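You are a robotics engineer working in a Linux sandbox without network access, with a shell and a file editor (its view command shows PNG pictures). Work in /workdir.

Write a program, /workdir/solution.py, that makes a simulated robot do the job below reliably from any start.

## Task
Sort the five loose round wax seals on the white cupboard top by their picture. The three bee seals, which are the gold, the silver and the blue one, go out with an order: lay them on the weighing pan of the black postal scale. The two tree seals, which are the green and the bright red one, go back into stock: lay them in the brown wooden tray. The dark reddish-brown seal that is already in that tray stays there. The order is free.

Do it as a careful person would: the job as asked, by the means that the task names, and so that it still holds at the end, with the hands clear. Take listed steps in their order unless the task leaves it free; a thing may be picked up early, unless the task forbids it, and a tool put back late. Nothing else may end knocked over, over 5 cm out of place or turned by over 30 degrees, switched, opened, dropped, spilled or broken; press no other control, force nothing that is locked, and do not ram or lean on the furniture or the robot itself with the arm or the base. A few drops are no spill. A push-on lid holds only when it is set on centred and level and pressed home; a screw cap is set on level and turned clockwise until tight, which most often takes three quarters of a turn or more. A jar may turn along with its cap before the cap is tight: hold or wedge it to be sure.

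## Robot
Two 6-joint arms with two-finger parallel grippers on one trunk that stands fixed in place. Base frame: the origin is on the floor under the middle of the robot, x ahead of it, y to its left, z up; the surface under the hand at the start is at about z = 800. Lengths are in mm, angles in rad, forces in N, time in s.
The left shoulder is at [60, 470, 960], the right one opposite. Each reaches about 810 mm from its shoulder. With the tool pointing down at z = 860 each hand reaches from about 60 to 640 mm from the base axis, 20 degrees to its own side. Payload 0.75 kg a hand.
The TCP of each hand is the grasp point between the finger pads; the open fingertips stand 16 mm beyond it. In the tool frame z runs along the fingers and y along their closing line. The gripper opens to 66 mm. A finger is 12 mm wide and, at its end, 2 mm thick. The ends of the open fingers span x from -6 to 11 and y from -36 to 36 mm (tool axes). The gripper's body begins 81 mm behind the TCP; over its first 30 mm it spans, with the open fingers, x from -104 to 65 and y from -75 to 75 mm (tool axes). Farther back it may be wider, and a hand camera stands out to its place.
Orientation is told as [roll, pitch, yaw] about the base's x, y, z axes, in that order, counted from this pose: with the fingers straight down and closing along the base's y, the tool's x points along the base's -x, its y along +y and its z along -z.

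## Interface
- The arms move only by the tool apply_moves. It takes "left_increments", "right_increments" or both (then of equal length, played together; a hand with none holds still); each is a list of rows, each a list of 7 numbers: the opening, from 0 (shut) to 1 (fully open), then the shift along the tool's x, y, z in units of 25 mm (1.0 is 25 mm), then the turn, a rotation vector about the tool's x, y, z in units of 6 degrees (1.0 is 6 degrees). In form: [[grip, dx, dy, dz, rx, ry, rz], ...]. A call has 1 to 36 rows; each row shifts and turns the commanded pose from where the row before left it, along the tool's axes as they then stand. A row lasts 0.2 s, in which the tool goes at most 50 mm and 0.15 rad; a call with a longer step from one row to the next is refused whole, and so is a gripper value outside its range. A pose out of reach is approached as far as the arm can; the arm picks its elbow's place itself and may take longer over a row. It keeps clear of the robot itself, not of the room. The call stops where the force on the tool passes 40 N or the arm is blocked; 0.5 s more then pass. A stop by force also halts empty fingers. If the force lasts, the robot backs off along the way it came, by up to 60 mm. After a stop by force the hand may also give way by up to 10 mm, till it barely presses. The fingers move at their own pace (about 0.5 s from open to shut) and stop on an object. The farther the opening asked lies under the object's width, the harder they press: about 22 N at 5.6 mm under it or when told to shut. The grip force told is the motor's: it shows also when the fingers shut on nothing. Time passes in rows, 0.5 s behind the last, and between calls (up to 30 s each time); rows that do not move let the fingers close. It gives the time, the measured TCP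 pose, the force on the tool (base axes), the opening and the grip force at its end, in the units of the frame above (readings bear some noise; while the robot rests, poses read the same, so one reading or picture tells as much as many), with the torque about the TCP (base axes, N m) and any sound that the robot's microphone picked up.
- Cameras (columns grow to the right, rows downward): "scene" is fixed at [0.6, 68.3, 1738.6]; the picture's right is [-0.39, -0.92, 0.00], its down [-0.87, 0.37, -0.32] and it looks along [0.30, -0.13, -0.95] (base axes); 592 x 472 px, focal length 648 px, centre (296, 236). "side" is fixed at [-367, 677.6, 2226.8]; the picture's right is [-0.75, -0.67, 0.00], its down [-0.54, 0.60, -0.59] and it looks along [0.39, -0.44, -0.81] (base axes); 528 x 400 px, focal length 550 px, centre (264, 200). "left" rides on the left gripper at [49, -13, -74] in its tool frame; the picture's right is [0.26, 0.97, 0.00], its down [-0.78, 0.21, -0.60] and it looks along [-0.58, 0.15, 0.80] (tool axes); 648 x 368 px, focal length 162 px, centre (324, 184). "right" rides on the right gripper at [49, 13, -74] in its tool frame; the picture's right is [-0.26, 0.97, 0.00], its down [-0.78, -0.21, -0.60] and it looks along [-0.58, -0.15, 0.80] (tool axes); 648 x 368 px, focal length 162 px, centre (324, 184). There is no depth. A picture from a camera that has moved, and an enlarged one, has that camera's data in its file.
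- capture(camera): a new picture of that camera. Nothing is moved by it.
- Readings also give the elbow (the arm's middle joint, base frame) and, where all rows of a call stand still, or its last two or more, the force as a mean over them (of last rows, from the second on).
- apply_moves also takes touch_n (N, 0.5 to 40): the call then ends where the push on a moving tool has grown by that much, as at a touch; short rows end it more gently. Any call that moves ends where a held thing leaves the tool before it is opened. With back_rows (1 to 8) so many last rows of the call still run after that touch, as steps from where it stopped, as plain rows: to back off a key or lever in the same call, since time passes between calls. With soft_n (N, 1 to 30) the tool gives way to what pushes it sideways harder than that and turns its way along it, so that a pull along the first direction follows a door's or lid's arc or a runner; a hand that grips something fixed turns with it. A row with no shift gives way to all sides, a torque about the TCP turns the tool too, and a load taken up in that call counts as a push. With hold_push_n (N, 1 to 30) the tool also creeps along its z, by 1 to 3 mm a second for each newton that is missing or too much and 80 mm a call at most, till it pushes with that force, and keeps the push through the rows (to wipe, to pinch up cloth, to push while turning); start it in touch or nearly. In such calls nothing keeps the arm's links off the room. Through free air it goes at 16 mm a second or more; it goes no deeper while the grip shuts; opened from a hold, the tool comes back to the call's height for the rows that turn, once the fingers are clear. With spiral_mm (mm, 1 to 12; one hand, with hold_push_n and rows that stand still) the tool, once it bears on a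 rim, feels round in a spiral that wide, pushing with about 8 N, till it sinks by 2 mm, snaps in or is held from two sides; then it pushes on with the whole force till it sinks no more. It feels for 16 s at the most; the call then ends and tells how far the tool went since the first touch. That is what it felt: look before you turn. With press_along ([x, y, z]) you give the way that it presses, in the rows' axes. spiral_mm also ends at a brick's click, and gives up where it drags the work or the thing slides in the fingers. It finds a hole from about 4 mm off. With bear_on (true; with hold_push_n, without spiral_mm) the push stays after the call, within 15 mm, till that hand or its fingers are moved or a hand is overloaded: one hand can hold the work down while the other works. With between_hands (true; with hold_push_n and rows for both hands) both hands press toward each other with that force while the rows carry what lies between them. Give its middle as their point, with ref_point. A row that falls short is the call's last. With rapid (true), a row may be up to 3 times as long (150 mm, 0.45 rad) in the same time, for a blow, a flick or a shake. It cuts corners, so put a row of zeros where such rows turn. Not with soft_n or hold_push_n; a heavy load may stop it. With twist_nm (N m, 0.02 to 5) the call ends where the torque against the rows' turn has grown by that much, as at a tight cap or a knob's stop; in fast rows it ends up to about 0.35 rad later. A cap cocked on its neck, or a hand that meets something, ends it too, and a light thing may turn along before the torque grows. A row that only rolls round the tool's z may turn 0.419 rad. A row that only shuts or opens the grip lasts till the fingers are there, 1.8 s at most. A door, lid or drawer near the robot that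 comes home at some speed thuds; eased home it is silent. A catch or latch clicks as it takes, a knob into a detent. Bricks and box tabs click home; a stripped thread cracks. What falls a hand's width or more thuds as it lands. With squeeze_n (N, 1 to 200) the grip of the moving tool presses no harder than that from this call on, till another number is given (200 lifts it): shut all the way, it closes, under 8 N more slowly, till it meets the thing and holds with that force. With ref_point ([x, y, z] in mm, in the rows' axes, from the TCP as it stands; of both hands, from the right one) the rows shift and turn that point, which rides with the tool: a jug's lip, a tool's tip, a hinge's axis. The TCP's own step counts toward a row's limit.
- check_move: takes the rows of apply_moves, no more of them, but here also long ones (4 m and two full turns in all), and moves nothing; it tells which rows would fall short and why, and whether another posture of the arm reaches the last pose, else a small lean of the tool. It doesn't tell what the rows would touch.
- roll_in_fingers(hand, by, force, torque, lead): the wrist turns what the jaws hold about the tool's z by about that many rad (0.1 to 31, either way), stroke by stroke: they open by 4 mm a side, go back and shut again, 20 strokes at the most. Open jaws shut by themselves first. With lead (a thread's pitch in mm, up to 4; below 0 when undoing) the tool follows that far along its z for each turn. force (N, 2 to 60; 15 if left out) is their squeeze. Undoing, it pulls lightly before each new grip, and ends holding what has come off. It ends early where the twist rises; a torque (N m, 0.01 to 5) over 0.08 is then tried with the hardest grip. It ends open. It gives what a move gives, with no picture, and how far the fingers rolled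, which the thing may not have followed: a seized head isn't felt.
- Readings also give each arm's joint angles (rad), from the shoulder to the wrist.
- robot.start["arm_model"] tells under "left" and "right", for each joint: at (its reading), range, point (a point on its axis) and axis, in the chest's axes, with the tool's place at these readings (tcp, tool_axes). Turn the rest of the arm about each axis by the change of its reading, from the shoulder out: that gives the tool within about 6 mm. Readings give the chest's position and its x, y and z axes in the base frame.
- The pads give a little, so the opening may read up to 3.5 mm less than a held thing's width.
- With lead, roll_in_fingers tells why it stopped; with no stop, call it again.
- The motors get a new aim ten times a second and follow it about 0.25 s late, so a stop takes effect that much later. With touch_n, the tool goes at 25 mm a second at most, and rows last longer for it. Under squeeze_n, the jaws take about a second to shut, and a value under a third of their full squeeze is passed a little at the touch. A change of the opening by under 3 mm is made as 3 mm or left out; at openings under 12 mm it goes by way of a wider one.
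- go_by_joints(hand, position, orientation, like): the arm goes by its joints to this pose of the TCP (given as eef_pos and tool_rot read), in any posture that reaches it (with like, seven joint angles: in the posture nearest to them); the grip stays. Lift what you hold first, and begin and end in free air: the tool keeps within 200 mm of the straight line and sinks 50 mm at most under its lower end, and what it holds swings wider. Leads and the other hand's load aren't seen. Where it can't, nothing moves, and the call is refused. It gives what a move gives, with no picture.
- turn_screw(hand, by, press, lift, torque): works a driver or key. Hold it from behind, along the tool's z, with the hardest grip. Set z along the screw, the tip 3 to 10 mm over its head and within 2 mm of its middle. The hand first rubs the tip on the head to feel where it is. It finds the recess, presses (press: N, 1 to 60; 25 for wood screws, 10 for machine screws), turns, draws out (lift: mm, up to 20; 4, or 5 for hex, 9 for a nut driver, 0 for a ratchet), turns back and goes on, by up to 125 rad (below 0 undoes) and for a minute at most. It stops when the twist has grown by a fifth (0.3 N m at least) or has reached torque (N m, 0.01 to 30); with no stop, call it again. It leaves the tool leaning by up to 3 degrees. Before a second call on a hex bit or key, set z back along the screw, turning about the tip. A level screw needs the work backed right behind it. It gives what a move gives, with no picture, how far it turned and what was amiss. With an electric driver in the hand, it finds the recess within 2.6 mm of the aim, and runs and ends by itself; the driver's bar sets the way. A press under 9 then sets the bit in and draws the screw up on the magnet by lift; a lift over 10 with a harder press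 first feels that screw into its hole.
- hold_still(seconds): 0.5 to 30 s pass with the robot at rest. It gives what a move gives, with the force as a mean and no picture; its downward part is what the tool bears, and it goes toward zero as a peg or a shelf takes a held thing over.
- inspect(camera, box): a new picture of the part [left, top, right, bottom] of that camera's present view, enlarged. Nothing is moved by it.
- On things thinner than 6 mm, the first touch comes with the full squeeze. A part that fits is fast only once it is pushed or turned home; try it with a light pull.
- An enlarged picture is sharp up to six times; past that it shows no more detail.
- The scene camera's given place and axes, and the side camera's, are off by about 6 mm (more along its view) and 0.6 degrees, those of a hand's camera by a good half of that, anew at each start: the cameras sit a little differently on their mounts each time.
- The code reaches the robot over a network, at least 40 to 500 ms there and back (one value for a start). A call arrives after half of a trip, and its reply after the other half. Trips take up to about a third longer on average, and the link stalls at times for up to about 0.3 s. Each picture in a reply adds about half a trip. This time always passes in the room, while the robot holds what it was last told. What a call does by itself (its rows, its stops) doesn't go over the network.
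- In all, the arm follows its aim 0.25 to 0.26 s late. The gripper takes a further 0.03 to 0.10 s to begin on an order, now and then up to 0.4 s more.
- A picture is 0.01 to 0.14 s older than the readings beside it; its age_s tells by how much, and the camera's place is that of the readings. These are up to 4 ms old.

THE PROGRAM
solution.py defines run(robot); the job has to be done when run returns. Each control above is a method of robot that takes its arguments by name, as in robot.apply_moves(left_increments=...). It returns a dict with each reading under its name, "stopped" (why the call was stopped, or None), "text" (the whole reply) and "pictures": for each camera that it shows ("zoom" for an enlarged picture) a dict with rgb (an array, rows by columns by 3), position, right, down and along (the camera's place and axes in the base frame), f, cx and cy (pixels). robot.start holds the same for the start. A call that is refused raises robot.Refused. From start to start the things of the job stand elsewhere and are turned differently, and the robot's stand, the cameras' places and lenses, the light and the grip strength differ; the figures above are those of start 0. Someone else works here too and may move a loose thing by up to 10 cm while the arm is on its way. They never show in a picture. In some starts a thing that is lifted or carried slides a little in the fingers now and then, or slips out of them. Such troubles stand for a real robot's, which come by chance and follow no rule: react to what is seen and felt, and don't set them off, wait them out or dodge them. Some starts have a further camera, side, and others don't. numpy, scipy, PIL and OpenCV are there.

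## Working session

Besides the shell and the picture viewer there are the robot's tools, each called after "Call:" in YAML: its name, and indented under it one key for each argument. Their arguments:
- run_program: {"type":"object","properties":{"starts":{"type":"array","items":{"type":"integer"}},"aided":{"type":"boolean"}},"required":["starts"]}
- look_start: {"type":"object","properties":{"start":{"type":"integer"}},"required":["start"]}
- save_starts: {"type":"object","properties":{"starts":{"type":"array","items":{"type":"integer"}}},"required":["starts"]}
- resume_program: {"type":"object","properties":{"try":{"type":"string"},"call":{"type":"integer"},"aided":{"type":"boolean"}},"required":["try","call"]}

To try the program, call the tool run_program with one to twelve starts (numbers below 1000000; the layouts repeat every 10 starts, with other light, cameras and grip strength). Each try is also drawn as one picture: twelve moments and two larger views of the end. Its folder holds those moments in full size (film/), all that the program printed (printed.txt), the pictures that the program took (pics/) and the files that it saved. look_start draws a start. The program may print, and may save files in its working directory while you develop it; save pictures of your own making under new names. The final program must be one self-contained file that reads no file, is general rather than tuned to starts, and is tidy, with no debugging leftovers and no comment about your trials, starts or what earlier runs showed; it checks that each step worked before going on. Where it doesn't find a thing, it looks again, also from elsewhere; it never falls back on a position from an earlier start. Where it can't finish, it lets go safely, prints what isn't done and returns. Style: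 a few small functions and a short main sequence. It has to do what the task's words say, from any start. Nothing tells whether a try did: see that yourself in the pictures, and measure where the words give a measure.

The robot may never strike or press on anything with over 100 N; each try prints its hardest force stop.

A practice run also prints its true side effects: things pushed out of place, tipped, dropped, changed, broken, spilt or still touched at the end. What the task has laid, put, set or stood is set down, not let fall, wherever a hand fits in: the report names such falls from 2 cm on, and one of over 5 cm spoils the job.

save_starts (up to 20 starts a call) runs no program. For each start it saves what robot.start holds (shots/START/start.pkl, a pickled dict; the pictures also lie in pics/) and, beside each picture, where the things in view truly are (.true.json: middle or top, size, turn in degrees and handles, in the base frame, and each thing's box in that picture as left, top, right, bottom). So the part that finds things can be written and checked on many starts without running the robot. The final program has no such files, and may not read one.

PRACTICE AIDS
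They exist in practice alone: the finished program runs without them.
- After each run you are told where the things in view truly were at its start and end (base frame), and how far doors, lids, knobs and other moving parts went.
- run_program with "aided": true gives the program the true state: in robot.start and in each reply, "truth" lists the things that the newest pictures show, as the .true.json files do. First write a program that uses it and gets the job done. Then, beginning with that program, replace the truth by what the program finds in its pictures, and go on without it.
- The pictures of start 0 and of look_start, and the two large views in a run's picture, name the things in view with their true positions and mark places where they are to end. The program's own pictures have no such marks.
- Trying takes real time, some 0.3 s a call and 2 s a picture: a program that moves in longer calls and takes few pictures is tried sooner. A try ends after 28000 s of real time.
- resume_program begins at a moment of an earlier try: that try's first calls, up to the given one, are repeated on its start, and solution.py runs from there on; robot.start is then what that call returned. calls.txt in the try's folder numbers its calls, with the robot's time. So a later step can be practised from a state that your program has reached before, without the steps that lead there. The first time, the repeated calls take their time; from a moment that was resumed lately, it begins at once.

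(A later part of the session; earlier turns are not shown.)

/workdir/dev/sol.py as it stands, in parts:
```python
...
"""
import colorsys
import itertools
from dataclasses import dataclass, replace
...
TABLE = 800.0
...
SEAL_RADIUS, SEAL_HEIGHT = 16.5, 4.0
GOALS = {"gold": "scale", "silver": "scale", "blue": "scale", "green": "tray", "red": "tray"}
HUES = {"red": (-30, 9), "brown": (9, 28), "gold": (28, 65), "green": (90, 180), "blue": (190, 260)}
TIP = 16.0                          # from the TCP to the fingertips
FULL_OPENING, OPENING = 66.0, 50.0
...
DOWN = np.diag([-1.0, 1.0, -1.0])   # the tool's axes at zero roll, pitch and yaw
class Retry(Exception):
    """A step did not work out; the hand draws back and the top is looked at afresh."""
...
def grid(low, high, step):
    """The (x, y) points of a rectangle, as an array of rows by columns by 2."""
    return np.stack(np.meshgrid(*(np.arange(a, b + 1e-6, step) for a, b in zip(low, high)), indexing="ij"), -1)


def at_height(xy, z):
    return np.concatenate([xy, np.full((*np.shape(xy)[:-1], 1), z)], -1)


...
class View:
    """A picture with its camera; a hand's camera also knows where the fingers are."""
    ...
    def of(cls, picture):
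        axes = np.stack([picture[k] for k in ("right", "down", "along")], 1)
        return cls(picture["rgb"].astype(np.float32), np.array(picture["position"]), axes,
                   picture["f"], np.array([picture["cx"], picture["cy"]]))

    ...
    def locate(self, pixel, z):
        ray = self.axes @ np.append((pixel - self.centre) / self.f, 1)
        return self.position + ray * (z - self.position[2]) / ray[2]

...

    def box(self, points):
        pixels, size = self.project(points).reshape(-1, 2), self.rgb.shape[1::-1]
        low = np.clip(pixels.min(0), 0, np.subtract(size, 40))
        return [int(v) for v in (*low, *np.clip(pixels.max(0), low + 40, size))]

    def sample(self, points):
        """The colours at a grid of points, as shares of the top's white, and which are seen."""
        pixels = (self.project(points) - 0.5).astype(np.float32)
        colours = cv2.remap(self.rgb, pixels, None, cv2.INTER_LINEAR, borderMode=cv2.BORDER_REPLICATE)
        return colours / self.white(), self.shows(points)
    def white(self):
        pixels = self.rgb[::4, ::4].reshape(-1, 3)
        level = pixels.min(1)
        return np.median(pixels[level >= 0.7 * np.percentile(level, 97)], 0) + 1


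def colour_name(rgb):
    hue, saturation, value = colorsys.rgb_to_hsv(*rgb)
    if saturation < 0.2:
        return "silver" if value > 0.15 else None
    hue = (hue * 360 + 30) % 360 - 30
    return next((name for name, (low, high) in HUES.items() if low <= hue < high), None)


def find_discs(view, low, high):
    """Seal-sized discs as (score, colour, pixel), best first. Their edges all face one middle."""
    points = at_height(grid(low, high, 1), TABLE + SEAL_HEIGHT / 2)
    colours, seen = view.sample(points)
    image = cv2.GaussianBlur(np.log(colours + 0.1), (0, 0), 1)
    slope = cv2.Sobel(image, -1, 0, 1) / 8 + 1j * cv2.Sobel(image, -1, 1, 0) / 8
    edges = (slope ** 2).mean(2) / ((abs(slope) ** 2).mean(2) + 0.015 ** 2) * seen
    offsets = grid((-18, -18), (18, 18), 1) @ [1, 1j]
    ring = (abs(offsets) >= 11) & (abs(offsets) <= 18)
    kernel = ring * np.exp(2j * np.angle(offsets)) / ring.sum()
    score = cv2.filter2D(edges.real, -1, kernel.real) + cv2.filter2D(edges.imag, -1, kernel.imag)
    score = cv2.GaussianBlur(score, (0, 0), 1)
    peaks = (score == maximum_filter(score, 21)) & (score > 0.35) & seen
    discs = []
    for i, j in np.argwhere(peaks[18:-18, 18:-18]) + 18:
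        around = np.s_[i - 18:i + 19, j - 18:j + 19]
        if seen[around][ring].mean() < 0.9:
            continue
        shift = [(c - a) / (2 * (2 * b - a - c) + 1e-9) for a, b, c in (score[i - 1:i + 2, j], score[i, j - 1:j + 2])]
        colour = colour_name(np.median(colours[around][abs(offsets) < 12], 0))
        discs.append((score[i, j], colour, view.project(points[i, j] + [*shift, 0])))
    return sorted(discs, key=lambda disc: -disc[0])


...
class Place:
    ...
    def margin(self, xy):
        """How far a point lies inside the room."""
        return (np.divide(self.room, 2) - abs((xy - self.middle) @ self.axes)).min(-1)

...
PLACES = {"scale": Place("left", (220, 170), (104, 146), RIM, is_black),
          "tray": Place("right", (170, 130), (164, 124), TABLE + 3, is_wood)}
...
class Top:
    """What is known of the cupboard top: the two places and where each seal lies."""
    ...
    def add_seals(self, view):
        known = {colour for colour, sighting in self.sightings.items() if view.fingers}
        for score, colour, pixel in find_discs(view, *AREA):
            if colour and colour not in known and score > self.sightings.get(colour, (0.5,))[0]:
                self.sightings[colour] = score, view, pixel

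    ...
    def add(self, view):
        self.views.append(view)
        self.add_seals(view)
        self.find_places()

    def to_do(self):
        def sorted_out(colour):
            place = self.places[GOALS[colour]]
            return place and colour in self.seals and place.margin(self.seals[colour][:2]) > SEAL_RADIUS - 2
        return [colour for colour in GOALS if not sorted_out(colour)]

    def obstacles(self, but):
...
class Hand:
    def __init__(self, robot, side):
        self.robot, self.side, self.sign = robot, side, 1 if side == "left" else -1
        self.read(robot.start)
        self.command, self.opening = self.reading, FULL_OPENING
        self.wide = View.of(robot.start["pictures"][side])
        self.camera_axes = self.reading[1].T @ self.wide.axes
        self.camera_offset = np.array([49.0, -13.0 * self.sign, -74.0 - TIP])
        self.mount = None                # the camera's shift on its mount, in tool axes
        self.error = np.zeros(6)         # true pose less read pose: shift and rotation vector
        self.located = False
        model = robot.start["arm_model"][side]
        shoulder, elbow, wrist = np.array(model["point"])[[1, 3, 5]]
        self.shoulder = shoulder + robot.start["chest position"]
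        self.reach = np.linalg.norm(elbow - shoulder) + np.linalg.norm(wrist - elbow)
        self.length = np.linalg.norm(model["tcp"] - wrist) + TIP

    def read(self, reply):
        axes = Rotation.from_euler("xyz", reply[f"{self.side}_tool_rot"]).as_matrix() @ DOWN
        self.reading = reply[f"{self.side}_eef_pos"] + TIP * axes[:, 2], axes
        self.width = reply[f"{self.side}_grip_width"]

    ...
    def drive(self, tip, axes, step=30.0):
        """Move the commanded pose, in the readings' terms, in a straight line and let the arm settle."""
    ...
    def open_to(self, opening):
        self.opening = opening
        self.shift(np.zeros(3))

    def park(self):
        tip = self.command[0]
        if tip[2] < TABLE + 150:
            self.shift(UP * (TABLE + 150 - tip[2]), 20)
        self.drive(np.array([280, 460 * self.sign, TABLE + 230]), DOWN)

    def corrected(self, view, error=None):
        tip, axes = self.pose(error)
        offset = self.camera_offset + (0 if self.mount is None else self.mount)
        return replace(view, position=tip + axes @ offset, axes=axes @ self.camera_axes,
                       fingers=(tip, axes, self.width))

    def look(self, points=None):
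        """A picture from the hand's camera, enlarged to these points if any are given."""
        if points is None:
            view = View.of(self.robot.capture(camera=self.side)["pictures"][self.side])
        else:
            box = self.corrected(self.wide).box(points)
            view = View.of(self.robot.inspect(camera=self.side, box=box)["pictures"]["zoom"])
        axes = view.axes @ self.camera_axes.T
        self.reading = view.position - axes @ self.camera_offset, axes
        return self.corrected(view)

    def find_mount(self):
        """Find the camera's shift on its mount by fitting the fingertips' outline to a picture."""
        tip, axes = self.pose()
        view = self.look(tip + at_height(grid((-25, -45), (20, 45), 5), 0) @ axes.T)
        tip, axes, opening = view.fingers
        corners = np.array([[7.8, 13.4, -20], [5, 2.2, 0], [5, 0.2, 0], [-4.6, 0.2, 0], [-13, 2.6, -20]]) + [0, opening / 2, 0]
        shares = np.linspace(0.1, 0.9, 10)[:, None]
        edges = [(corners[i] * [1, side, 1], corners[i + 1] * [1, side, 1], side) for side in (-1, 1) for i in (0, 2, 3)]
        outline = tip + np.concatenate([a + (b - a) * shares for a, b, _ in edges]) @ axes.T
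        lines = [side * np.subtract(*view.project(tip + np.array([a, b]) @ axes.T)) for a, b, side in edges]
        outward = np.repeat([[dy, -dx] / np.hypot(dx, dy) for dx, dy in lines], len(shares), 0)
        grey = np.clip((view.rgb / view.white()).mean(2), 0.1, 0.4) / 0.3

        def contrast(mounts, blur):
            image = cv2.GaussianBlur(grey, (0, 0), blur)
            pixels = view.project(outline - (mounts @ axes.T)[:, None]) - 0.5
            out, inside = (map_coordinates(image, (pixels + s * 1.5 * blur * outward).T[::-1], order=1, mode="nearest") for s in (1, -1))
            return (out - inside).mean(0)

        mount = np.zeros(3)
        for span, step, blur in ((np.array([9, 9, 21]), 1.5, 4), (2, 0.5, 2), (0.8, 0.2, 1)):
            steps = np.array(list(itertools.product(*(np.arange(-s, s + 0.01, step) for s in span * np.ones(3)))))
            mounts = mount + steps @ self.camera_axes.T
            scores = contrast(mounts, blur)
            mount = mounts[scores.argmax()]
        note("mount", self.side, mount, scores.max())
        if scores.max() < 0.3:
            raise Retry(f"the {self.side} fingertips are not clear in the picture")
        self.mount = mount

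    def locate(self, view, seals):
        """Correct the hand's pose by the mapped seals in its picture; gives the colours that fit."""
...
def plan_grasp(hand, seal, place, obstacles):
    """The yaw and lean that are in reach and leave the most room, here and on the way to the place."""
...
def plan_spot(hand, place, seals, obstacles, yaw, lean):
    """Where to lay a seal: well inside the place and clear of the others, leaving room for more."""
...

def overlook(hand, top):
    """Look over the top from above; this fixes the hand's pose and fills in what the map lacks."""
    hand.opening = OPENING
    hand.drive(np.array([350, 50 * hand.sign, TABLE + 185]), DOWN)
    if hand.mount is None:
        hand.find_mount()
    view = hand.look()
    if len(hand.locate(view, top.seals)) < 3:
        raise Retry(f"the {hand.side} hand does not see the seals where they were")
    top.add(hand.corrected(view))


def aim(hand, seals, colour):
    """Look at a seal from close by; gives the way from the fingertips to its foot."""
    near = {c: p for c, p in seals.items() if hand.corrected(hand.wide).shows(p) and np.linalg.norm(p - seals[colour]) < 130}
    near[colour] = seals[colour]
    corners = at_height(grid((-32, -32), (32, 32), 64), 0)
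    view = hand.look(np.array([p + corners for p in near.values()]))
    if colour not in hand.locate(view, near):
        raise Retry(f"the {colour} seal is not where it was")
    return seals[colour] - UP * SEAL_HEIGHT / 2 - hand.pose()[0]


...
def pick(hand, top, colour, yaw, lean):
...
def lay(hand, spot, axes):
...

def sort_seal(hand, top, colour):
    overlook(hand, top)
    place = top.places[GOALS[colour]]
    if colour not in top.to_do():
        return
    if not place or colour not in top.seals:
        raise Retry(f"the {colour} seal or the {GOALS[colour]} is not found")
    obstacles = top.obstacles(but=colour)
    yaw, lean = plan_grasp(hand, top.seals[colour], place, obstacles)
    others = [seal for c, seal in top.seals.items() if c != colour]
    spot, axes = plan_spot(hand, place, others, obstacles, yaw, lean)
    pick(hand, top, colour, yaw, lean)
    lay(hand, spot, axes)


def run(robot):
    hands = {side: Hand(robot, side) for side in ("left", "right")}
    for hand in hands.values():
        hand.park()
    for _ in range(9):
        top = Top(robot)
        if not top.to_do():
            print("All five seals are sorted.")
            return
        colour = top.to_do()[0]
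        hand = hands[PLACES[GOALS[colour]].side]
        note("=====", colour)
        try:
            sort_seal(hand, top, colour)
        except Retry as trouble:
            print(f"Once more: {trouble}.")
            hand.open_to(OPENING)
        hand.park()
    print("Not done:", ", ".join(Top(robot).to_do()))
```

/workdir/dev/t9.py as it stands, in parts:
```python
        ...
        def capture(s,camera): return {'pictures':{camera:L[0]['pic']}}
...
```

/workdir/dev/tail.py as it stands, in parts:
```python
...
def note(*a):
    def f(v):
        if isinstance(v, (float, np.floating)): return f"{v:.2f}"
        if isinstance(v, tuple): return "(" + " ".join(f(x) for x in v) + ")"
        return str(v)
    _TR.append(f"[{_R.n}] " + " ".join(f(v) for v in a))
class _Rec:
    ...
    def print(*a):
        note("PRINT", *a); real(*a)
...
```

View /tmp/a.png

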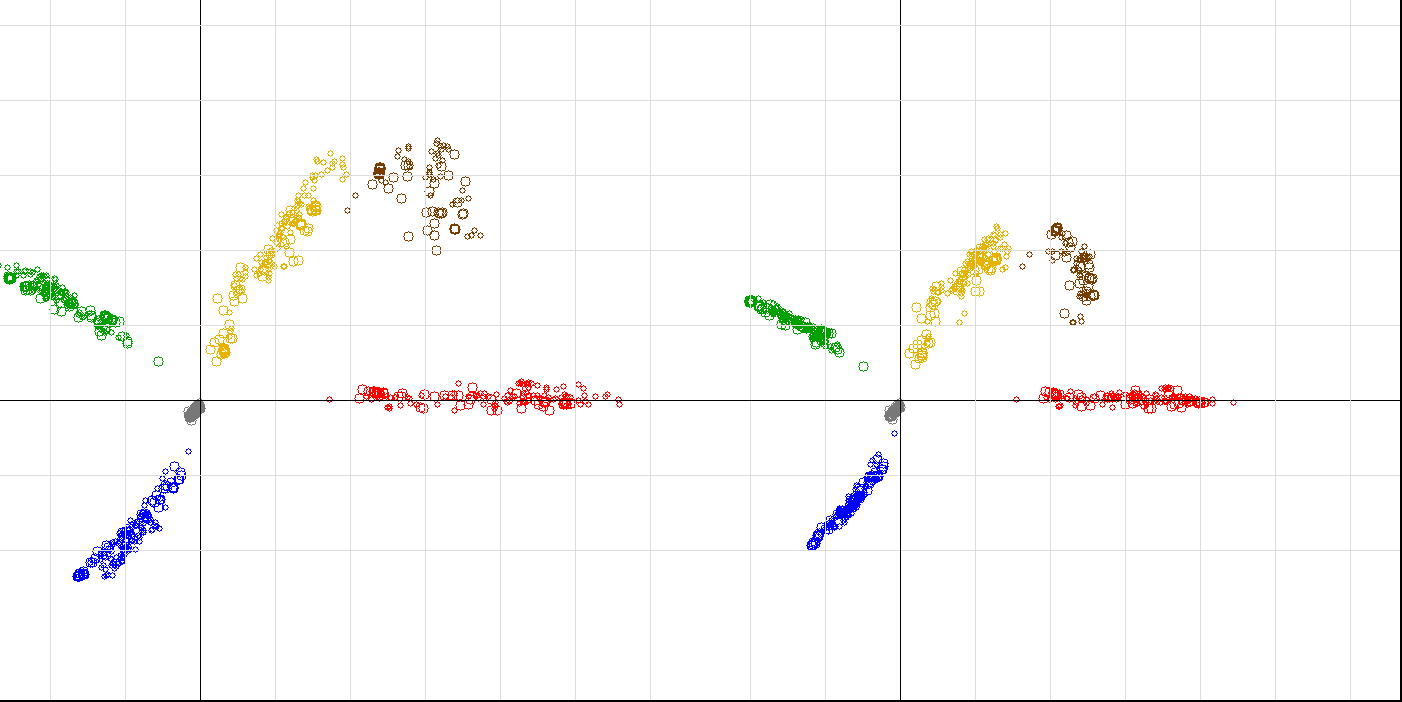

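```bash
cd /workdir && python - <<'E'
s=open('dev/sol.py').read()
def rep(a,b):
    global s
    assert s.count(a)==1,(s.count(a),a)
    s=s.replace(a,b)
rep('import colorsys\n','')
rep('HUES = {"red": (-30, 9), "brown": (9, 28), "gold": (28, 65), "green": (90, 180), "blue": (190, 260)}\n','')
i=s.index('def colour_name');j=s.index('def find_discs')
s=s[:i]+'''def colour_name(colours):
    """Name a seal by its colour ratios, which hold in shadow and under glare."""
    red, green, blue = np.log(colours + 0.1).mean(0)
    if red - green > 0.25 and green - blue < 0.13:
        return "red"
    if red - green > 0.42:
        return "brown"
    if green - blue > 0.06:
        return "green" if green - red > 0.05 else "gold"
    return "blue" if blue - green > 0.12 else "silver"


'''+s[j:]
rep('colour = colour_name(np.median(colours[around][abs(offsets) < 12], 0))','colour = colour_name(colours[around][abs(offsets) < 14])')
rep('if colour and colour not in known','if colour not in known')
rep('''    def to_do(self):
        def sorted_out(colour):
            place = self.places[GOALS[colour]]
            return place and colour in self.seals and place.margin(self.seals[colour][:2]) > SEAL_RADIUS - 2
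        return [colour for colour in GOALS if not sorted_out(colour)]
''','''    def to_do(self, goal):
        """The seals that belong in this place and are not seen there."""
        place = self.places[goal]
        done = [c for c, seal in self.seals.items() if place and place.margin(seal[:2]) > SEAL_RADIUS - 2]
        return [colour for colour in GOALS if GOALS[colour] == goal and colour not in done]
''')
rep('self.command, self.opening = self.reading, FULL_OPENING','self.command, self.opening = self.reading, OPENING')
rep('''        self.located = False
''','''        self.located = False
        self.silhouette = 0.0            # the fingertips, dark against all backgrounds so far
''')
i=s.index('    def find_mount');j=s.index('        corners = np.array([[7.8')
s=s[:i]+'''    def find_mount(self):
        """Find the camera's shift on its mount by fitting the fingertips' outline to its pictures."""
        view = self.look(box=FINGERTIP_BOX[self.side])
        self.silhouette = np.maximum(self.silhouette, np.clip((view.rgb / view.white()).mean(2), 0.1, 0.4) / 0.3)
        tip, axes, opening = view.fingers
'''+s[j:]
rep('''        grey = np.clip((view.rgb / view.white()).mean(2), 0.1, 0.4) / 0.3
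''','')
rep('cv2.GaussianBlur(grey,','cv2.GaussianBlur(self.silhouette,')
rep('''        if scores.max() < 0.3:
            raise Retry(f"the {self.side} fingertips are not clear in the picture")
        self.mount = mount
''','''        if scores.max() > 0.55:
            self.mount = mount
''')
rep('''        view = self.look(box=FINGERTIP_BOX[self.side])
''','''        view = self.look(self.fingertip_box)
''')
rep('''        self.silhouette = 0.0 ''','''        tip, axes = self.reading
        self.fingertip_box = self.box(tip + at_height(grid((-25, -45), (20, 45), 5), 0) @ axes.T)
        self.silhouette = 0.0 ''')
rep('''    def look(self, points=None):
        """A picture from the hand's camera, enlarged to these points if any are given."""
        if points is None:
            view = View.of(self.robot.capture(camera=self.side)["pictures"][self.side])
        else:
            box = self.corrected(self.wide).box(points)
''','''    def box(self, points):
        return self.corrected(self.wide).box(points)

    def look(self, box=None):
        """A picture from the hand's camera, enlarged to the box if one is given."""
        if box is None:
            view = View.of(self.robot.capture(camera=self.side)["pictures"][self.side])
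        else:
''')
rep('hand.look(np.array([p + corners for p in near.values()]))','hand.look(hand.box(np.array([p + corners for p in near.values()])))')
i=s.index('def overlook');j=s.index('def aim')
s=s[:i]+'''def overlook(hand, top, goal):
    """Look over the top from above; this fixes the hand's pose and fills in what the map lacks."""
    hand.opening = OPENING
    for x, y in VIEWPOINTS:
        hand.drive(np.array([x, y * hand.sign, TABLE + 185]), DOWN)
        if hand.mount is None:
            hand.find_mount()
        if hand.mount is not None:
            view = hand.look()
            if len(hand.locate(view, top.seals)) >= 3:
                top.add(hand.corrected(view))
                if top.places[goal] and set(top.to_do(goal)) <= set(top.seals):
                    return
    raise Retry(f"the {hand.side} hand does not find all it needs")


'''+s[j:]
rep('TIP = 16.0 ','VIEWPOINTS = [(350, 50), (290, 10), (400, 130), (330, 220), (440, 220)]   # for the left hand; mirrored for the right\nTIP = 16.0 ')
i=s.index('def sort_seal')
s=s[:i]+'''def sort_seal(hand, top, colour):
    note("=====", colour)
    place, obstacles = top.places[GOALS[colour]], top.obstacles(but=colour)
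    yaw, lean = plan_grasp(hand, top.seals[colour], place, obstacles)
    others = [seal for c, seal in top.seals.items() if c != colour]
    spot, axes = plan_spot(hand, place, others, obstacles, yaw, lean)
    pick(hand, top, colour, yaw, lean)
    lay(hand, spot, axes)


def sort_next(robot, hands, tries):
    """Look afresh and move one seal, the least tried first; false when none is left to move."""
    top = Top(robot)
    for goal in sorted(filter(top.to_do, PLACES), key=lambda goal: min(tries[c] for c in top.to_do(goal))):
        hand = hands[goal]
        try:
            overlook(hand, top, goal)
            if top.to_do(goal):
                colour = min(top.to_do(goal), key=tries.get)
                tries[colour] += 1
                sort_seal(hand, top, colour)
                return True
        except Retry as trouble:
            print(f"Once more: {trouble}.")
            hand.open_to(OPENING)
            return True
        finally:
            hand.park()
    return False


def run(robot):
    hands = {goal: Hand(robot, place.side) for goal, place in PLACES.items()}
    for hand in hands.values():
        hand.park()
    tries = dict.fromkeys(GOALS, 0)
    for _ in range(8):
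        if not sort_next(robot, hands, tries):
            print("All five seals are sorted.")
            return
    print("Not done")
'''
open('dev/sol.py','w').write(s)
E
cat dev/sol.py dev/tail.py > solution.py; python -c "import solution"
```

```text
(no output)
```

Call:
run_program:
  starts: [0,1]
  aided: true

```text
start 0: the program ran to its end; ended at 175 s after 130 calls; force stops 0; side effects: none; picture: runs/006_start0/film.png
truly, at the start (base frame, mm): bee wax seal middle [314.0, 47.0, 802.0], turned -59.0 degrees; postal scale pan top [378.0, 170.0, 818.0], turned -90.0 degrees; bee wax seal middle [320.0, 0.0, 802.0], turned -1.0 degrees; bee wax seal middle [423.0, 23.0, 802.0], turned -167.0 degrees; tree wax seal middle [269.0, -72.0, 802.0], turned 14.0 degrees; wax seal tray top [359.0, -225.0, 803.0], turned 175.0 degrees; tree wax seal middle [378.0, -68.0, 802.0], turned 130.0 degrees; postal scale middle [360.0, 170.0, 809.0], turned -90.0 degrees; wax seal tray middle [359.0, -225.0, 809.0], turned 175.0 degrees; postal scale tare button middle [274.0, 115.0, 819.0], slid to -0.0 (shut 0.0, open 2.0); tree wax seal middle [348.0, -253.0, 805.0], turned 15.0 degrees; wax pellet middle [379.0, 351.0, 805.0], turned -39.0 degrees; wax pellet middle [401.0, 354.0, 805.0], turned 29.0 degrees; wax pellet middle [419.0, 356.0, 805.0], turned 97.0 degrees; mug middle [515.0, -5.0, 847.0], turned 180.0 degrees; wax pellet middle [381.0, 373.0, 805.0], turned -56.0 degrees
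truly, at the end (base frame, mm): bee wax seal middle [314.0, 47.0, 802.0], turned -59.0 degrees; postal scale pan top [378.0, 170.0, 818.0], turned -90.0 degrees; bee wax seal middle [320.0, 0.0, 802.0], turned -1.0 degrees; bee wax seal middle [423.0, 23.0, 802.0], turned -167.0 degrees; tree wax seal middle [269.0, -72.0, 802.0], turned 14.0 degrees; wax seal tray top [359.0, -225.0, 803.0], turned 175.0 degrees; tree wax seal middle [378.0, -68.0, 802.0], turned 130.0 degrees; bee seal die middle [300.0, 460.0, 844.0], turned -90.0 degrees; sponge middle [340.0, -400.0, 816.0]; stone tile middle [310.0, 570.0, 804.0], turned -90.0 degrees; wax pellet middle [381.0, 373.0, 805.0], turned -56.0 degrees; wax warmer switch middle [439.0, 510.0, 822.0], turned to 8.0 degrees (shut 8.0, open -8.0); wax pellet middle [399.0, 374.0, 805.0], turned 12.0 degrees; wax pellet middle [379.0, 351.0, 805.0], turned -39.0 degrees; wax pellet tray middle [400.0, 380.0, 806.0], turned -90.0 degrees; wax pellet middle [401.0, 354.0, 805.0], turned 29.0 degrees
truly, parts that move: postal scale tare button slides from 0 (shut) to 2 (open) mm: -0 at the start, -0 to -0 on the way, -0 at the end; wax warmer switch turns from 8 (shut) to -8 (open) degrees: 8 at the start, 8 to 8 on the way, 8 at the end; spray bottle trigger turns from 0 (shut) to 20 (open) degrees: -0 at the start, -0 to -0 on the way, -0 at the end
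Once more: the left hand does not find all it needs.
Once more: the left hand does not find all it needs.
Once more: the left hand does not find all it needs.
Once more: the left hand does not find all it needs.
Once more: the left hand does not find all it needs.
Once more: the left hand does not find all it needs.
Once more: the left hand does not find all it needs.
Once more: the left hand does not find all it needs.
Not done

start 1: the program ran to its end; ended at 243 s after 186 calls; force stops 0; side effects: none; picture: runs/006_start1/film.png
truly, at the start (base frame, mm): bee wax seal middle [319.0, 83.0, 802.0], turned -43.0 degrees; postal scale pan top [428.0, 220.0, 818.0], turned -90.0 degrees; bee wax seal middle [314.0, 33.0, 802.0], turned 3.0 degrees; bee wax seal middle [392.0, 90.0, 802.0], turned -144.0 degrees; tree wax seal middle [375.0, -17.0, 802.0], turned 132.0 degrees; wax seal tray top [431.0, -205.0, 803.0], turned 9.0 degrees; tree wax seal middle [466.0, -17.0, 802.0], turned -26.0 degrees; postal scale tare button middle [324.0, 165.0, 819.0], slid to -0.0 (shut 0.0, open 2.0); postal scale middle [410.0, 220.0, 809.0], turned -90.0 degrees; tree wax seal middle [435.0, -175.0, 805.0], turned -151.0 degrees; wax seal tray middle [431.0, -205.0, 809.0], turned 9.0 degrees; mug middle [565.0, 45.0, 847.0], turned 180.0 degrees; wax pellet middle [429.0, 401.0, 805.0], turned -39.0 degrees; wax pellet middle [451.0, 404.0, 805.0], turned 29.0 degrees; sponge middle [390.0, -350.0, 816.0]; wax pellet middle [469.0, 406.0, 805.0], turned 97.0 degrees
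truly, at the end (base frame, mm): bee wax seal middle [388.0, 178.0, 820.0], turned -44.0 degrees; postal scale pan top [427.0, 220.0, 818.0], turned -90.0 degrees; bee wax seal middle [429.0, 264.0, 820.0], turned 4.0 degrees; bee wax seal middle [430.0, 214.0, 820.0], turned 173.0 degrees; tree wax seal middle [406.0, -221.0, 805.0], turned 143.0 degrees; wax seal tray top [430.0, -207.0, 803.0], turned 8.0 degrees; tree wax seal middle [477.0, -209.0, 805.0], turned -72.0 degrees; sponge middle [390.0, -350.0, 816.0]; wax pellet middle [429.0, 401.0, 805.0], turned -39.0 degrees; wax pellet tray middle [450.0, 430.0, 806.0], turned -90.0 degrees; wax pellet middle [451.0, 404.0, 805.0], turned 29.0 degrees; wax pellet middle [469.0, 406.0, 805.0], turned 97.0 degrees; postal scale middle [409.0, 220.0, 809.0], turned -90.0 degrees; postal scale tare button middle [324.0, 165.0, 819.0], slid to -0.0 (shut 0.0, open 2.0); wax seal tray middle [430.0, -207.0, 809.0], turned 8.0 degrees; spray bottle trigger middle [630.0, -319.0, 980.0], turned to -0.0 degrees (shut 0.0, open 20.0)
truly, parts that move: postal scale tare button slides from 0 (shut) to 2 (open) mm: -0 at the start, -0 to -0 on the way, -0 at the end; wax warmer switch turns from 8 (shut) to -8 (open) degrees: 8 at the start, 8 to 8 on the way, 8 at the end; spray bottle trigger turns from 0 (shut) to 20 (open) degrees: -0 at the start, -0 to -0 on the way, -0 at the end; right supply cupboard door turns from 0 (shut) to 108 (open) degrees: 0 at the start, 0 to 0 on the way, 0 at the end
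Once more: the left arm was stopped: stopped in row 7 (left hand): the held thing left the tool; the commanded pose is now the measured one.
Once more: the blue seal is not where it was.
All five seals are sorted.
```

```bash
cd /workdir && head -24 runs/006_start0/trace.txt | cut -c1-200; echo; grep -v -e "place " runs/006_start1/trace.txt | cut -c1-190 | sed -e 's/ None$//' | head -120
```

```text
[1] drive left 3.10 cmd [ 280.  460. 1030.] read [ 282.4  459.4 1027.1] true [ 282.4  459.4 1027.1] tilt [ 0.  -0.5] F [12.5, -1.6, 4.3] w 50.00 None
[2] drive right 6.60 cmd [ 280. -460. 1030.] read [ 280.9 -460.9 1029.5] true [ 280.9 -460.9 1029.5] tilt [0.4 0.7] F [12.4, 1.4, 4.5] w 50.00 None
[6] place left 0.93 [354. 162.] 0.00
[6] place right 0.82 [ 348. -234.] 174.00
[6] seals {'blue': ([412.5, 14.8, 802.0], 0.79), 'red': ([258.3, -79.1, 802.0], 0.78), 'green': ([367.2, -75.8, 802.0], 0.76), 'gold': ([303.5, 39.3, 802.0], 0.75), 'brown': ([337.2, -260.0, 805.0], 0
[7] drive left 12.90 cmd [350.  50. 985.] read [349.2  50.8 986.9] true [349.2  50.8 986.9] tilt [-0.2  0. ] F [-14.3, 22.3, -8.3] w 50.00 None
[8] mount left [-1.1 -1.  -3.5] 0.35
[9] drive left 15.10 cmd [290.  10. 985.] read [290.4  11.8 986.9] true [290.4  11.8 986.9] tilt [-0.3  0. ] F [-7.7, 17.3, -6.1] w 50.00 None
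[10] mount left [-1.1 -1.  -3.5] 0.37
[11] drive left 17.90 cmd [400. 130. 985.] read [400.6 128.1 974.6] true [400.6 128.1 974.6] tilt [1.  1.3] F [16.1, -17.5, 4.9] w 50.00 None
[12] mount left [-0.9 -1.1 -4.3] 0.41
[13] drive left 20.20 cmd [330. 220. 985.] read [330.9 219.2 979.5] true [330.9 219.2 979.5] tilt [0.6 0.8] F [11.3, -12.0, 3.4] w 50.00 None
[14] mount left [-0.8 -1.1 -4.5] 0.51
[15] drive left 22.60 cmd [440. 220. 985.] read [439.5 218.9 988.2] true [439.5 218.9 988.2] tilt [-0.2 -0.2] F [-16.7, 11.1, -6.5] w 50.00 None
[16] mount left [-0.9 -1.1 -4.3] 0.51
[16] PRINT Once more: the left hand does not find all it needs.
[17] drive left 24.40 cmd [440. 220. 985.] read [439.7 218.8 988.5] true [439.7 218.8 988.5] tilt [-0.2 -0.2] F [-12.4, 7.3, -4.5] w 50.00 None
[18] drive left 27.60 cmd [ 280.  460. 1030.] read [ 282.2  460.  1028.6] true [ 282.2  460.  1028.6] tilt [ 0.  -0.5] F [12.3, -1.2, 3.9] w 50.00 None
[22] place left 0.93 [354. 162.] 0.00
[22] place right 0.82 [ 348. -234.] 174.00
[22] seals {'blue': ([412.5, 14.7, 802.0], 0.78), 'red': ([258.3, -79.1, 802.0], 0.78), 'green': ([367.2, -75.8, 802.0], 0.77), 'gold': ([303.5, 39.2, 802.0], 0.74), 'brown': ([337.2, -260.0, 805.0], 
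[23] drive left 33.80 cmd [350.  50. 985.] read [349.6  49.6 989. ] true [349.6  49.6 989. ] tilt [-0.2 -0.1] F [-15.3, 21.5, -8.8] w 50.00 None
[24] mount left [-0.9 -1.1 -4.3] 0.51
[25] drive left 36.00 cmd [290.  10. 985.] read [291.6  10.6 988.2] true [291.6  10.6 988.2] tilt [-0.3  0. ] F [-11.2, 22.9, -8.2] w 50.00 None

[1] drive left 3.00 cmd [ 280.  460. 1030.] read [ 282.5  459.5 1028.2] true [ 282.5  459.5 1028.2] tilt [ 0.  -0.5] F [12.7, -2.6, 3.2] w 50.20
[2] drive right 6.40 cmd [ 280. -460. 1030.] read [ 282.5 -460.  1028.7] true [ 282.5 -460.  1028.7] tilt [0.4 0.8] F [11.9, 1.3, 3.7] w 50.20
[6] seals {'green': ([453.0, -17.2, 802.0], 0.82), 'red': ([362.6, -17.7, 802.0], 0.79), 'brown': ([422.0, -174.9, 805.0], 0.65), 'blue': ([379.1, 89.1, 802.0], 0.83), 'gold': ([306.1, 81.9,
[7] drive left 11.50 cmd [350.  50. 985.] read [351.3  51.3 989.4] true [351.3  51.3 989.4] tilt [-0.5 -0.2] F [-14.9, 21.4, -9.0] w 50.20
[8] mount left [  7.   -1.5 -19.8] 0.33
[9] drive left 13.30 cmd [290.  10. 985.] read [290.5  11.9 988. ] true [290.5  11.9 988. ] tilt [-0.6 -0.1] F [-10.8, 23.2, -7.8] w 50.20
[10] mount left [-0.7 -3.1 -2.7] 0.50
[11] drive left 15.70 cmd [400. 130. 985.] read [399.6 128.4 971.9] true [399.6 128.4 971.9] tilt [0.9 1.3] F [16.7, -20.0, 3.0] w 50.20
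[12] mount left [-0.7 -3.2 -2.9] 0.53
[13] drive left 17.70 cmd [330. 220. 985.] read [329.2 218.2 979.2] true [329.2 218.2 979.2] tilt [0.6 0.8] F [12.1, -12.8, 4.0] w 50.20
[14] mount left [-0.8 -3.2 -2.7] 0.58
[15] locate left ['red', 'gold', 'silver'] ['red', 'gold', 'silver'] 0.71 [ 0.3  3.1 -0.2] [-0.7  3.6  0.4]
[15] seals {'green': ([453.0, -17.2, 802.0], 0.82), 'red': ([362.6, -17.7, 802.0], 0.79), 'brown': ([422.0, -174.9, 805.0], 0.65), 'blue': ([379.1, 89.1, 802.0], 0.83), 'gold': ([306.1, 81.9
[15] ===== gold
[15] grasp (12.00 13.00 135.39 -57.63 0)
[15] spot (16.47 18.34 [374.5 177.5 818. ])
[16] drive left 21.70 cmd [305.8  78.8 915.2] read [305.9  82.  919. ] true [306.2  85.  918.9] tilt [0.1 0.3] F [-7.9, 14.9, -1.7] w 50.20
[17] drive left 23.30 cmd [305.8  78.8 847.2] read [308.5  77.3 855.3] true [308.8  80.4 855.2] tilt [-0.9  0.2] F [2.7, -1.4, 6.3] w 50.20
[18] locate left ['gold', 'red'] ['gold', 'red'] 4.62 [-9.9  1.5  2.4] [-1.6  3.6  0.4]
[19] drive left 24.90 cmd [313.1  82.2 810. ] read [315.5  79.1 817.3] true [305.5  80.5 819.7] tilt [-0.9  0.2] F [2.0, -3.0, 6.3] w 50.20
[20] locate left ['gold'] ['gold'] 0.45 [-13.3   0.2   1.8] [-1.7  3.6  0.4]
[20] way [  4.1   2.8 -18.8]
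[21] drive left 26.60 cmd [317.3  84.9 793.2] read [319.   81.7 801.8] true [305.6  81.8 803.6] tilt [-1.   0.2] F [1.4, -3.9, 10.2] w 49.80
[22] drive left 27.80 cmd [317.3  84.9 790.7] read [319.1  81.6 801.7] true [305.7  81.7 803.5] tilt [-1.   0.2] F [-0.6, -3.1, 13.4] w 49.80
[23] locate left ['gold'] ['gold'] 0.11 [-15.1   0.2   1.3] [-1.7  3.6  0.4]
[23] at touch [-0.8  2.   3.1]
[24] drive left 29.30 cmd [317.3  84.9 790.7] read [316.8  79.2 802.4] true [301.7  79.4 803.8] tilt [-1.3  0.1] F [-2.5, -0.8, 11.0] w 28.10
[24] gripped 28.10
[26] drive left 31.80 cmd [317.   78.8 846.7] read [316.1  84.7 831. ] true [300.9  84.9 832.4] tilt [0.8 0.4] F [-1.2, 2.8, -0.3] w 0.00 stopped in row 7 (left hand): the held thing left th
[26] PRINT Once more: the left arm was stopped: stopped in row 7 (left hand): the held thing left the tool; the commanded pose is now the measured one.
[27] drive left 33.20 cmd [316.1  84.7 831. ] read [316.2  84.7 831. ] true [301.   84.9 832.4] tilt [0.8 0.4] F [-1.5, 1.4, -0.5] w 49.80
[28] drive left 35.40 cmd [316.1  84.7 950. ] read [314.8  87.  935.4] true [299.7  87.2 936.7] tilt [2.8 0.5] F [0.6, 0.5, -8.6] w 49.80
[29] drive left 39.00 cmd [ 280.  460. 1030.] read [ 282.3  459.5 1026.7] true [ 267.2  459.7 1028. ] tilt [ 3.9 -2.5] F [11.6, -2.6, 3.8] w 49.80
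[33] seals {'green': ([453.0, -17.2, 802.0], 0.82), 'red': ([362.6, -17.7, 802.0], 0.79), 'brown': ([421.9, -175.0, 805.0], 0.65), 'blue': ([379.1, 89.1, 802.0], 0.83), 'gold': ([310.9, 90.5
[34] drive left 44.20 cmd [350.  50. 985.] read [350.   51.1 989.5] true [334.8  51.3 990.8] tilt [ 3.4 -1.9] F [-14.2, 21.5, -8.3] w 49.80
[35] locate left ['blue', 'red', 'gold', 'silver'] ['blue', 'red', 'gold', 'silver'] 7.48 [-4.   0.5 -0. ] [-1.1  2.   1.1]
[35] seals {'green': ([453.0, -17.2, 802.0], 0.82), 'red': ([362.6, -17.7, 802.0], 0.79), 'brown': ([421.9, -175.0, 805.0], 0.65), 'blue': ([379.1, 89.1, 802.0], 0.83), 'gold': ([310.9, 90.5
[35] ===== silver
[35] grasp (12.00 13.00 89.87 -61.18 0)
[35] spot (16.45 19.83 [416.5 261.5 818. ])
[36] drive left 48.10 cmd [305.8  30.1 915. ] read [307.7  30.  917.8] true [303.8  30.5 917.8] tilt [-0.2  0.2] F [3.8, -8.8, 5.4] w 49.80
[37] drive left 49.80 cmd [305.8  30.1 847. ] read [307.8  28.4 855.5] true [303.8  28.9 855.5] tilt [-0.8  0. ] F [0.8, -2.9, 6.1] w 49.80
[38] locate left ['blue', 'gold', 'red', 'silver'] ['blue', 'gold', 'red', 'silver'] 8.38 [-10.8  -0.4   2.4] [-0.4  0.8  0.6]
[39] drive left 51.30 cmd [310.6  32.8 809.3] read [312.4  29.9 817.1] true [301.6  29.5 819.5] tilt [-1.   0.1] F [1.8, -2.2, 6.6] w 49.80
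[40] locate left ['silver'] ['silver'] 0.28 [-13.7  -0.6   1.9] [-0.4  0.9  0.6]
[40] way [  3.    1.7 -18.7]
[41] drive left 53.10 cmd [313.7  34.4 792.6] read [315.3  30.2 800.6] true [301.6  29.6 802.5] tilt [-1.  0.] F [1.7, -4.1, 6.4] w 49.80
[42] drive left 54.30 cmd [313.7  34.4 790.1] read [315.   30.7 799.5] true [301.3  30.1 801.4] tilt [-1.  0.] F [3.6, -7.5, 9.9] w 49.80
[43] drive left 55.50 cmd [313.7  34.4 787.6] read [315.1  30.7 799.5] true [301.4  30.1 801.4] tilt [-1.1 -0. ] F [0.1, -0.9, 12.7] w 49.80
[44] locate left ['silver'] ['silver'] 0.02 [-14.3  -0.3   1.6] [-0.4  0.9  0.6]
[44] at touch [-0.1  1.   0.9]
[45] drive left 57.00 cmd [313.7  34.4 787.6] read [310.3  28.2 799.8] true [296.   27.9 801.4] tilt [-0.9 -0.1] F [-7.7, 8.1, 11.2] w 30.40
[45] gripped 30.40
[47] drive left 59.40 cmd [310.7  28.  846.4] read [309.6  33.5 828.3] true [295.3  33.2 829.9] tilt [1.5 0. ] F [0.2, 0.8, -9.3] w 30.40
[48] drive left 63.20 cmd [430.8 261.8 846.4] read [428.2 259.5 836.2] true [413.9 259.3 837.8] tilt [ 1.  -1.1] F [15.5, -9.9, -3.7] w 30.40
[50] drive left 65.00 cmd [430.8 261.8 819.4] read [432.4 257.4 826. ] true [418.1 257.1 827.6] tilt [-0.9 -0. ] F [1.3, -1.9, 6.3] w 30.40
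[51] drive left 66.30 cmd [429.3 266.1 811.7] read [430.7 261.2 818.6] true [416.4 260.9 820.2] tilt [-0.9 -0. ] F [2.1, -2.7, 7.7] w 30.40
[52] drive left 67.50 cmd [429.3 266.1 809.2] read [431.1 261.1 818.5] true [416.8 260.8 820.1] tilt [-1.   0.1] F [2.8, -3.1, 14.9] w 30.40
[53] drive left 69.60 cmd [429.3 266.1 809.2] read [431.5 261.7 819.2] true [417.2 261.5 820.8] tilt [-0.9  0.2] F [0.3, -0.7, 0.4] w 42.60
[55] drive left 72.30 cmd [429.3 266.1 950. ] read [426.2 266.1 937. ] true [411.9 265.8 938.6] tilt [ 1.  -1.4] F [0.5, 0.5, -8.7] w 42.60
[56] drive left 75.20 cmd [ 280.  460. 1030.] read [ 282.5  459.5 1027.9] true [ 268.2  459.3 1029.5] tilt [ 1.1 -1.4] F [12.3, -1.6, 3.8] w 42.60
[60] seals {'green': ([453.0, -17.3, 802.0], 0.81), 'red': ([362.6, -17.7, 802.0], 0.79), 'brown': ([422.0, -175.0, 805.0], 0.65), 'blue': ([379.0, 89.1, 802.0], 0.83), 'gold': ([310.9, 90.5
[61] drive left 80.30 cmd [350.  50. 985.] read [350.1  50.9 990.2] true [335.8  50.7 991.8] tilt [ 0.8 -0.7] F [-1.8, 3.0, 3.3] w 50.50
[62] locate left ['blue', 'red', 'gold'] ['blue', 'red', 'gold'] 1.21 [-9.8 -0.9  0.1] [-0.6  0.3  1. ]
[62] seals {'green': ([453.0, -17.3, 802.0], 0.81), 'red': ([362.6, -17.7, 802.0], 0.79), 'brown': ([422.0, -175.0, 805.0], 0.65), 'blue': ([379.0, 89.1, 802.0], 0.83), 'gold': ([310.9, 90.5
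[62] ===== blue
[62] grasp (11.75 12.18 90.13 -60.05 0)
[62] spot (16.44 18.34 [374.5 177.5 818. ])
[63] drive left 84.00 cmd [388.8  90.  914.9] read [388.4  89.  914. ] true [378.6  88.1 914.1] tilt [ 0.1 -0.2] F [9.4, -11.4, 4.5] w 50.50
[64] drive left 85.70 cmd [388.8  90.  846.9] read [389.9  87.1 857. ] true [380.1  86.2 857.1] tilt [-1.  -0.1] F [1.9, -2.8, 5.9] w 50.50
[65] locate left ['gold', 'green', 'blue'] ['gold', 'green', 'blue'] 0.25 [-11.4   0.5  -0.2] [-0.5  0.4  0.2]
[66] drive left 87.20 cmd [389.3  91.7 810.4] read [389.7  88.  819.3] true [378.3  88.4 819.1] tilt [-0.6  0. ] F [-1.4, 0.4, 4.5] w 50.50
[67] locate left [] [] 0.00 [-11.4   0.5  -0.2] [-0.5  0.4  0.2]
[67] PRINT Once more: the blue seal is not where it was.
[68] drive left 88.60 cmd [389.3  91.7 810.4] read [389.6  88.2 818.9] true [378.2  88.6 818.7] tilt [-0.6  0. ] F [-1.0, 0.9, 4.2] w 50.50
[69] drive left 91.00 cmd [389.3  91.7 950. ] read [387.   92.5 933.1] true [375.6  92.9 932.9] tilt [ 2.1 -0.5] F [-0.3, -0.2, -8.3] w 50.50
[70] drive left 94.80 cmd [ 280.  460. 1030.] read [ 281.4  459.4 1028.2] true [ 270.   459.9 1028. ] tilt [ 0.8 -1.4] F [11.6, -2.1, 2.7] w 50.50
[74] seals {'green': ([453.0, -17.2, 802.0], 0.82), 'red': ([362.5, -17.7, 802.0], 0.79), 'brown': ([422.1, -175.1, 805.0], 0.65), 'blue': ([354.8, 37.6, 802.0], 0.81), 'gold': ([310.9, 90.5
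[75] drive right 99.90 cmd [350. -50. 985.] read [353.7 -52.3 985.3] true [353.7 -52.3 985.3] tilt [0.7 0.1] F [-14.3, -20.3, -8.4] w 50.20
[76] mount right [-13.   -3.6   8.1] 0.36
[77] drive right 101.70 cmd [290. -10. 985.] read [292.4 -12.1 986.1] true [292.4 -12.1 986.1] tilt [0.6 0.1] F [-10.6, -22.1, -7.8] w 50.20
[78] mount right [-13.   -3.6   8.4] 0.57
[79] locate right ['green', 'red', 'gold'] ['green', 'red', 'gold'] 0.56 [-15.    1.1   0.3] [0.6 0.5 0.7]
[79] seals {'green': ([453.0, -17.2, 802.0], 0.82), 'red': ([362.5, -17.7, 802.0], 0.79), 'brown': ([422.1, -175.1, 805.0], 0.65), 'blue': ([354.8, 37.6, 802.0], 0.81), 'gold': ([310.9, 90.5
[79] ===== green
[79] grasp (9.00 10.14 31.88 49.04 12)
[79] spot (15.70 16.94 [ 467.6 -209.1  803. ])
[80] drive right 105.70 cmd [468.  -18.4 914.7] read [470.1 -19.6 913.4] true [455.1 -18.5 913.8] tilt [-11.5   0.4] F [-21.5, -22.5, -4.9] w 50.20
[81] drive right 107.30 cmd [468.  -18.4 846.7] read [471.5 -18.3 849.4] true [456.4 -17.2 849.8] tilt [-11.9   0.4] F [4.4, 4.0, 5.5] w 50.20
[82] locate right ['green'] ['green'] 0.06 [-15.4  -0.1   0.1] [0.5 0.5 0.7]
[83] drive right 108.90 cmd [465.5 -14.8 816.8] read [469.7 -15.  820.3] true [454.2 -15.1 820.4] tilt [-11.9   0.5] F [3.8, 4.0, 5.5] w 50.20
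[84] locate right ['green'] ['green'] 0.05 [-16.5   0.4  -0.1] [0.5 0.6 0.7]
[84] way [  0.5  -0.2 -20.8]
[85] drive right 110.70 cmd [466. -15. 798.] read [469.8 -14.6 802.1] true [453.2 -14.1 802.1] tilt [-11.9   0.5] F [2.7, 2.2, 4.4] w 50.20
[86] drive right 111.80 cmd [466.  -15.  795.5] read [469.8 -14.5 801.3] true [453.2 -14.  801.3] tilt [-11.9   0.5] F [1.8, 2.0, 8.4] w 49.80
[87] locate right ['green'] ['green'] 0.06 [-17.4  -0.4  -0.6] [0.6 0.6 0.7]
[87] at touch [-0.4 -0.7  1.2]
[88] drive right 113.40 cmd [466.  -15.  795.5] read [467.9 -11.5 801.3] true [450.5 -11.9 800.7] tilt [-12.3   0.7] F [11.6, 14.4, 9.9] w 30.40
[88] gripped 30.40
[90] drive right 115.80 cmd [469.4 -11.6 848.6] read [467.7 -15.6 825.7] true [450.3 -16.  825.1] tilt [-9.9  1.1] F [2.7, 4.6, -4.4] w 30.40
[91] drive right 118.80 cmd [ 485.  -208.7  848.6] read [ 482.5 -208.9  832.6] true [ 465.1 -209.3  832. ] tilt [-9.7 -0.5] F [9.3, 8.0, -6.9] w 30.40
[93] drive right 120.90 cmd [ 485.  -208.7  806.6] read [ 486.5 -206.3  810.1] true [ 469.1 -206.7  809.5] tilt [-11.6   0.8] F [2.5, 2.8, 5.3] w 30.40
[94] drive right 122.10 cmd [ 483.5 -211.   802.1] read [ 484.9 -208.5  805.3] true [ 467.5 -208.9  804.7] tilt [-11.6   0.7] F [3.2, 2.6, 6.2] w 30.40
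[95] drive right 123.30 cmd [ 483.5 -211.   799.6] read [ 485.5 -208.1  804.6] true [ 468.1 -208.5  804. ] tilt [-11.8   0.8] F [0.5, 0.0, 7.2] w 30.40
[96] drive right 125.10 cmd [ 483.5 -211.   799.6] read [ 486.4 -207.6  804.9] true [ 469.  -208.   804.3] tilt [-12.   1.] F [1.3, -0.9, 0.0] w 42.60
[98] drive right 127.90 cmd [ 483.5 -211.   950. ] read [ 483.4 -213.2  929.1] true [ 466.  -213.6  928.6] tilt [-9.4 -0.7] F [-1.0, 0.4, -8.6] w 42.60
[99] drive right 131.10 cmd [ 280. -460. 1030.] read [ 283.9 -460.2 1026.6] true [ 266.5 -460.6 1026. ] tilt [1.6 1.4] F [11.6, 0.8, 4.5] w 42.60
[103] seals {'red': ([362.6, -17.7, 802.0], 0.78), 'green': ([466.4, -208.3, 805.0], 0.72), 'brown': ([422.4, -177.1, 805.0], 0.65), 'blue': ([354.8, 37.6, 802.0], 0.82), 'gold': ([310.9, 90
[104] drive right 136.40 cmd [350. -50. 985.] read [353.5 -51.3 985. ] true [336.  -51.7 984.4] tilt [1.1 0.7] F [-13.6, -20.1, -8.7] w 50.50
[105] locate right ['blue', 'red', 'gold'] ['blue', 'red', 'gold'] 0.36 [-15.7   0.9  -0.3] [0.8 0.3 0.3]
[105] seals {'red': ([362.6, -17.7, 802.0], 0.78), 'green': ([466.4, -208.3, 805.0], 0.72), 'brown': ([422.4, -177.1, 805.0], 0.65), 'blue': ([354.8, 37.6, 802.0], 0.82), 'gold': ([310.9, 90
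[105] ===== red
[105] grasp (12.00 13.00 40.88 56.22 0)
[105] spot (16.15 16.30 [ 391.5 -223.1  803. ])
[106] drive right 140.40 cmd [378.2 -18.6 915.3] read [380.1 -20.4 915.6] true [364.4 -19.4 915.3] tilt [0.6 0.5] F [-16.0, -22.0, -3.6] w 50.50
[107] drive right 142.10 cmd [378.2 -18.6 847.3] read [382.1 -17.9 852.4] true [366.4 -17.  852.1] tilt [-0.2  0.5] F [2.3, 3.5, 5.3] w 50.50
[108] locate right ['red'] ['red'] 0.12 [-15.6  -0.9  -0.5] [0.7 0.3 0.3]
[109] drive right 143.60 cmd [373.1 -17.  815. ] read [378.  -17.1 819.6] true [362.4 -18.  819.1] tilt [-0.1  0.4] F [3.5, 4.3, 5.2] w 50.50
[110] locate right ['red'] ['red'] 0.01 [-16.1  -1.1  -0.6] [0.7 0.3 0.3]
[110] way [ -0.2   0.9 -18.8]
```

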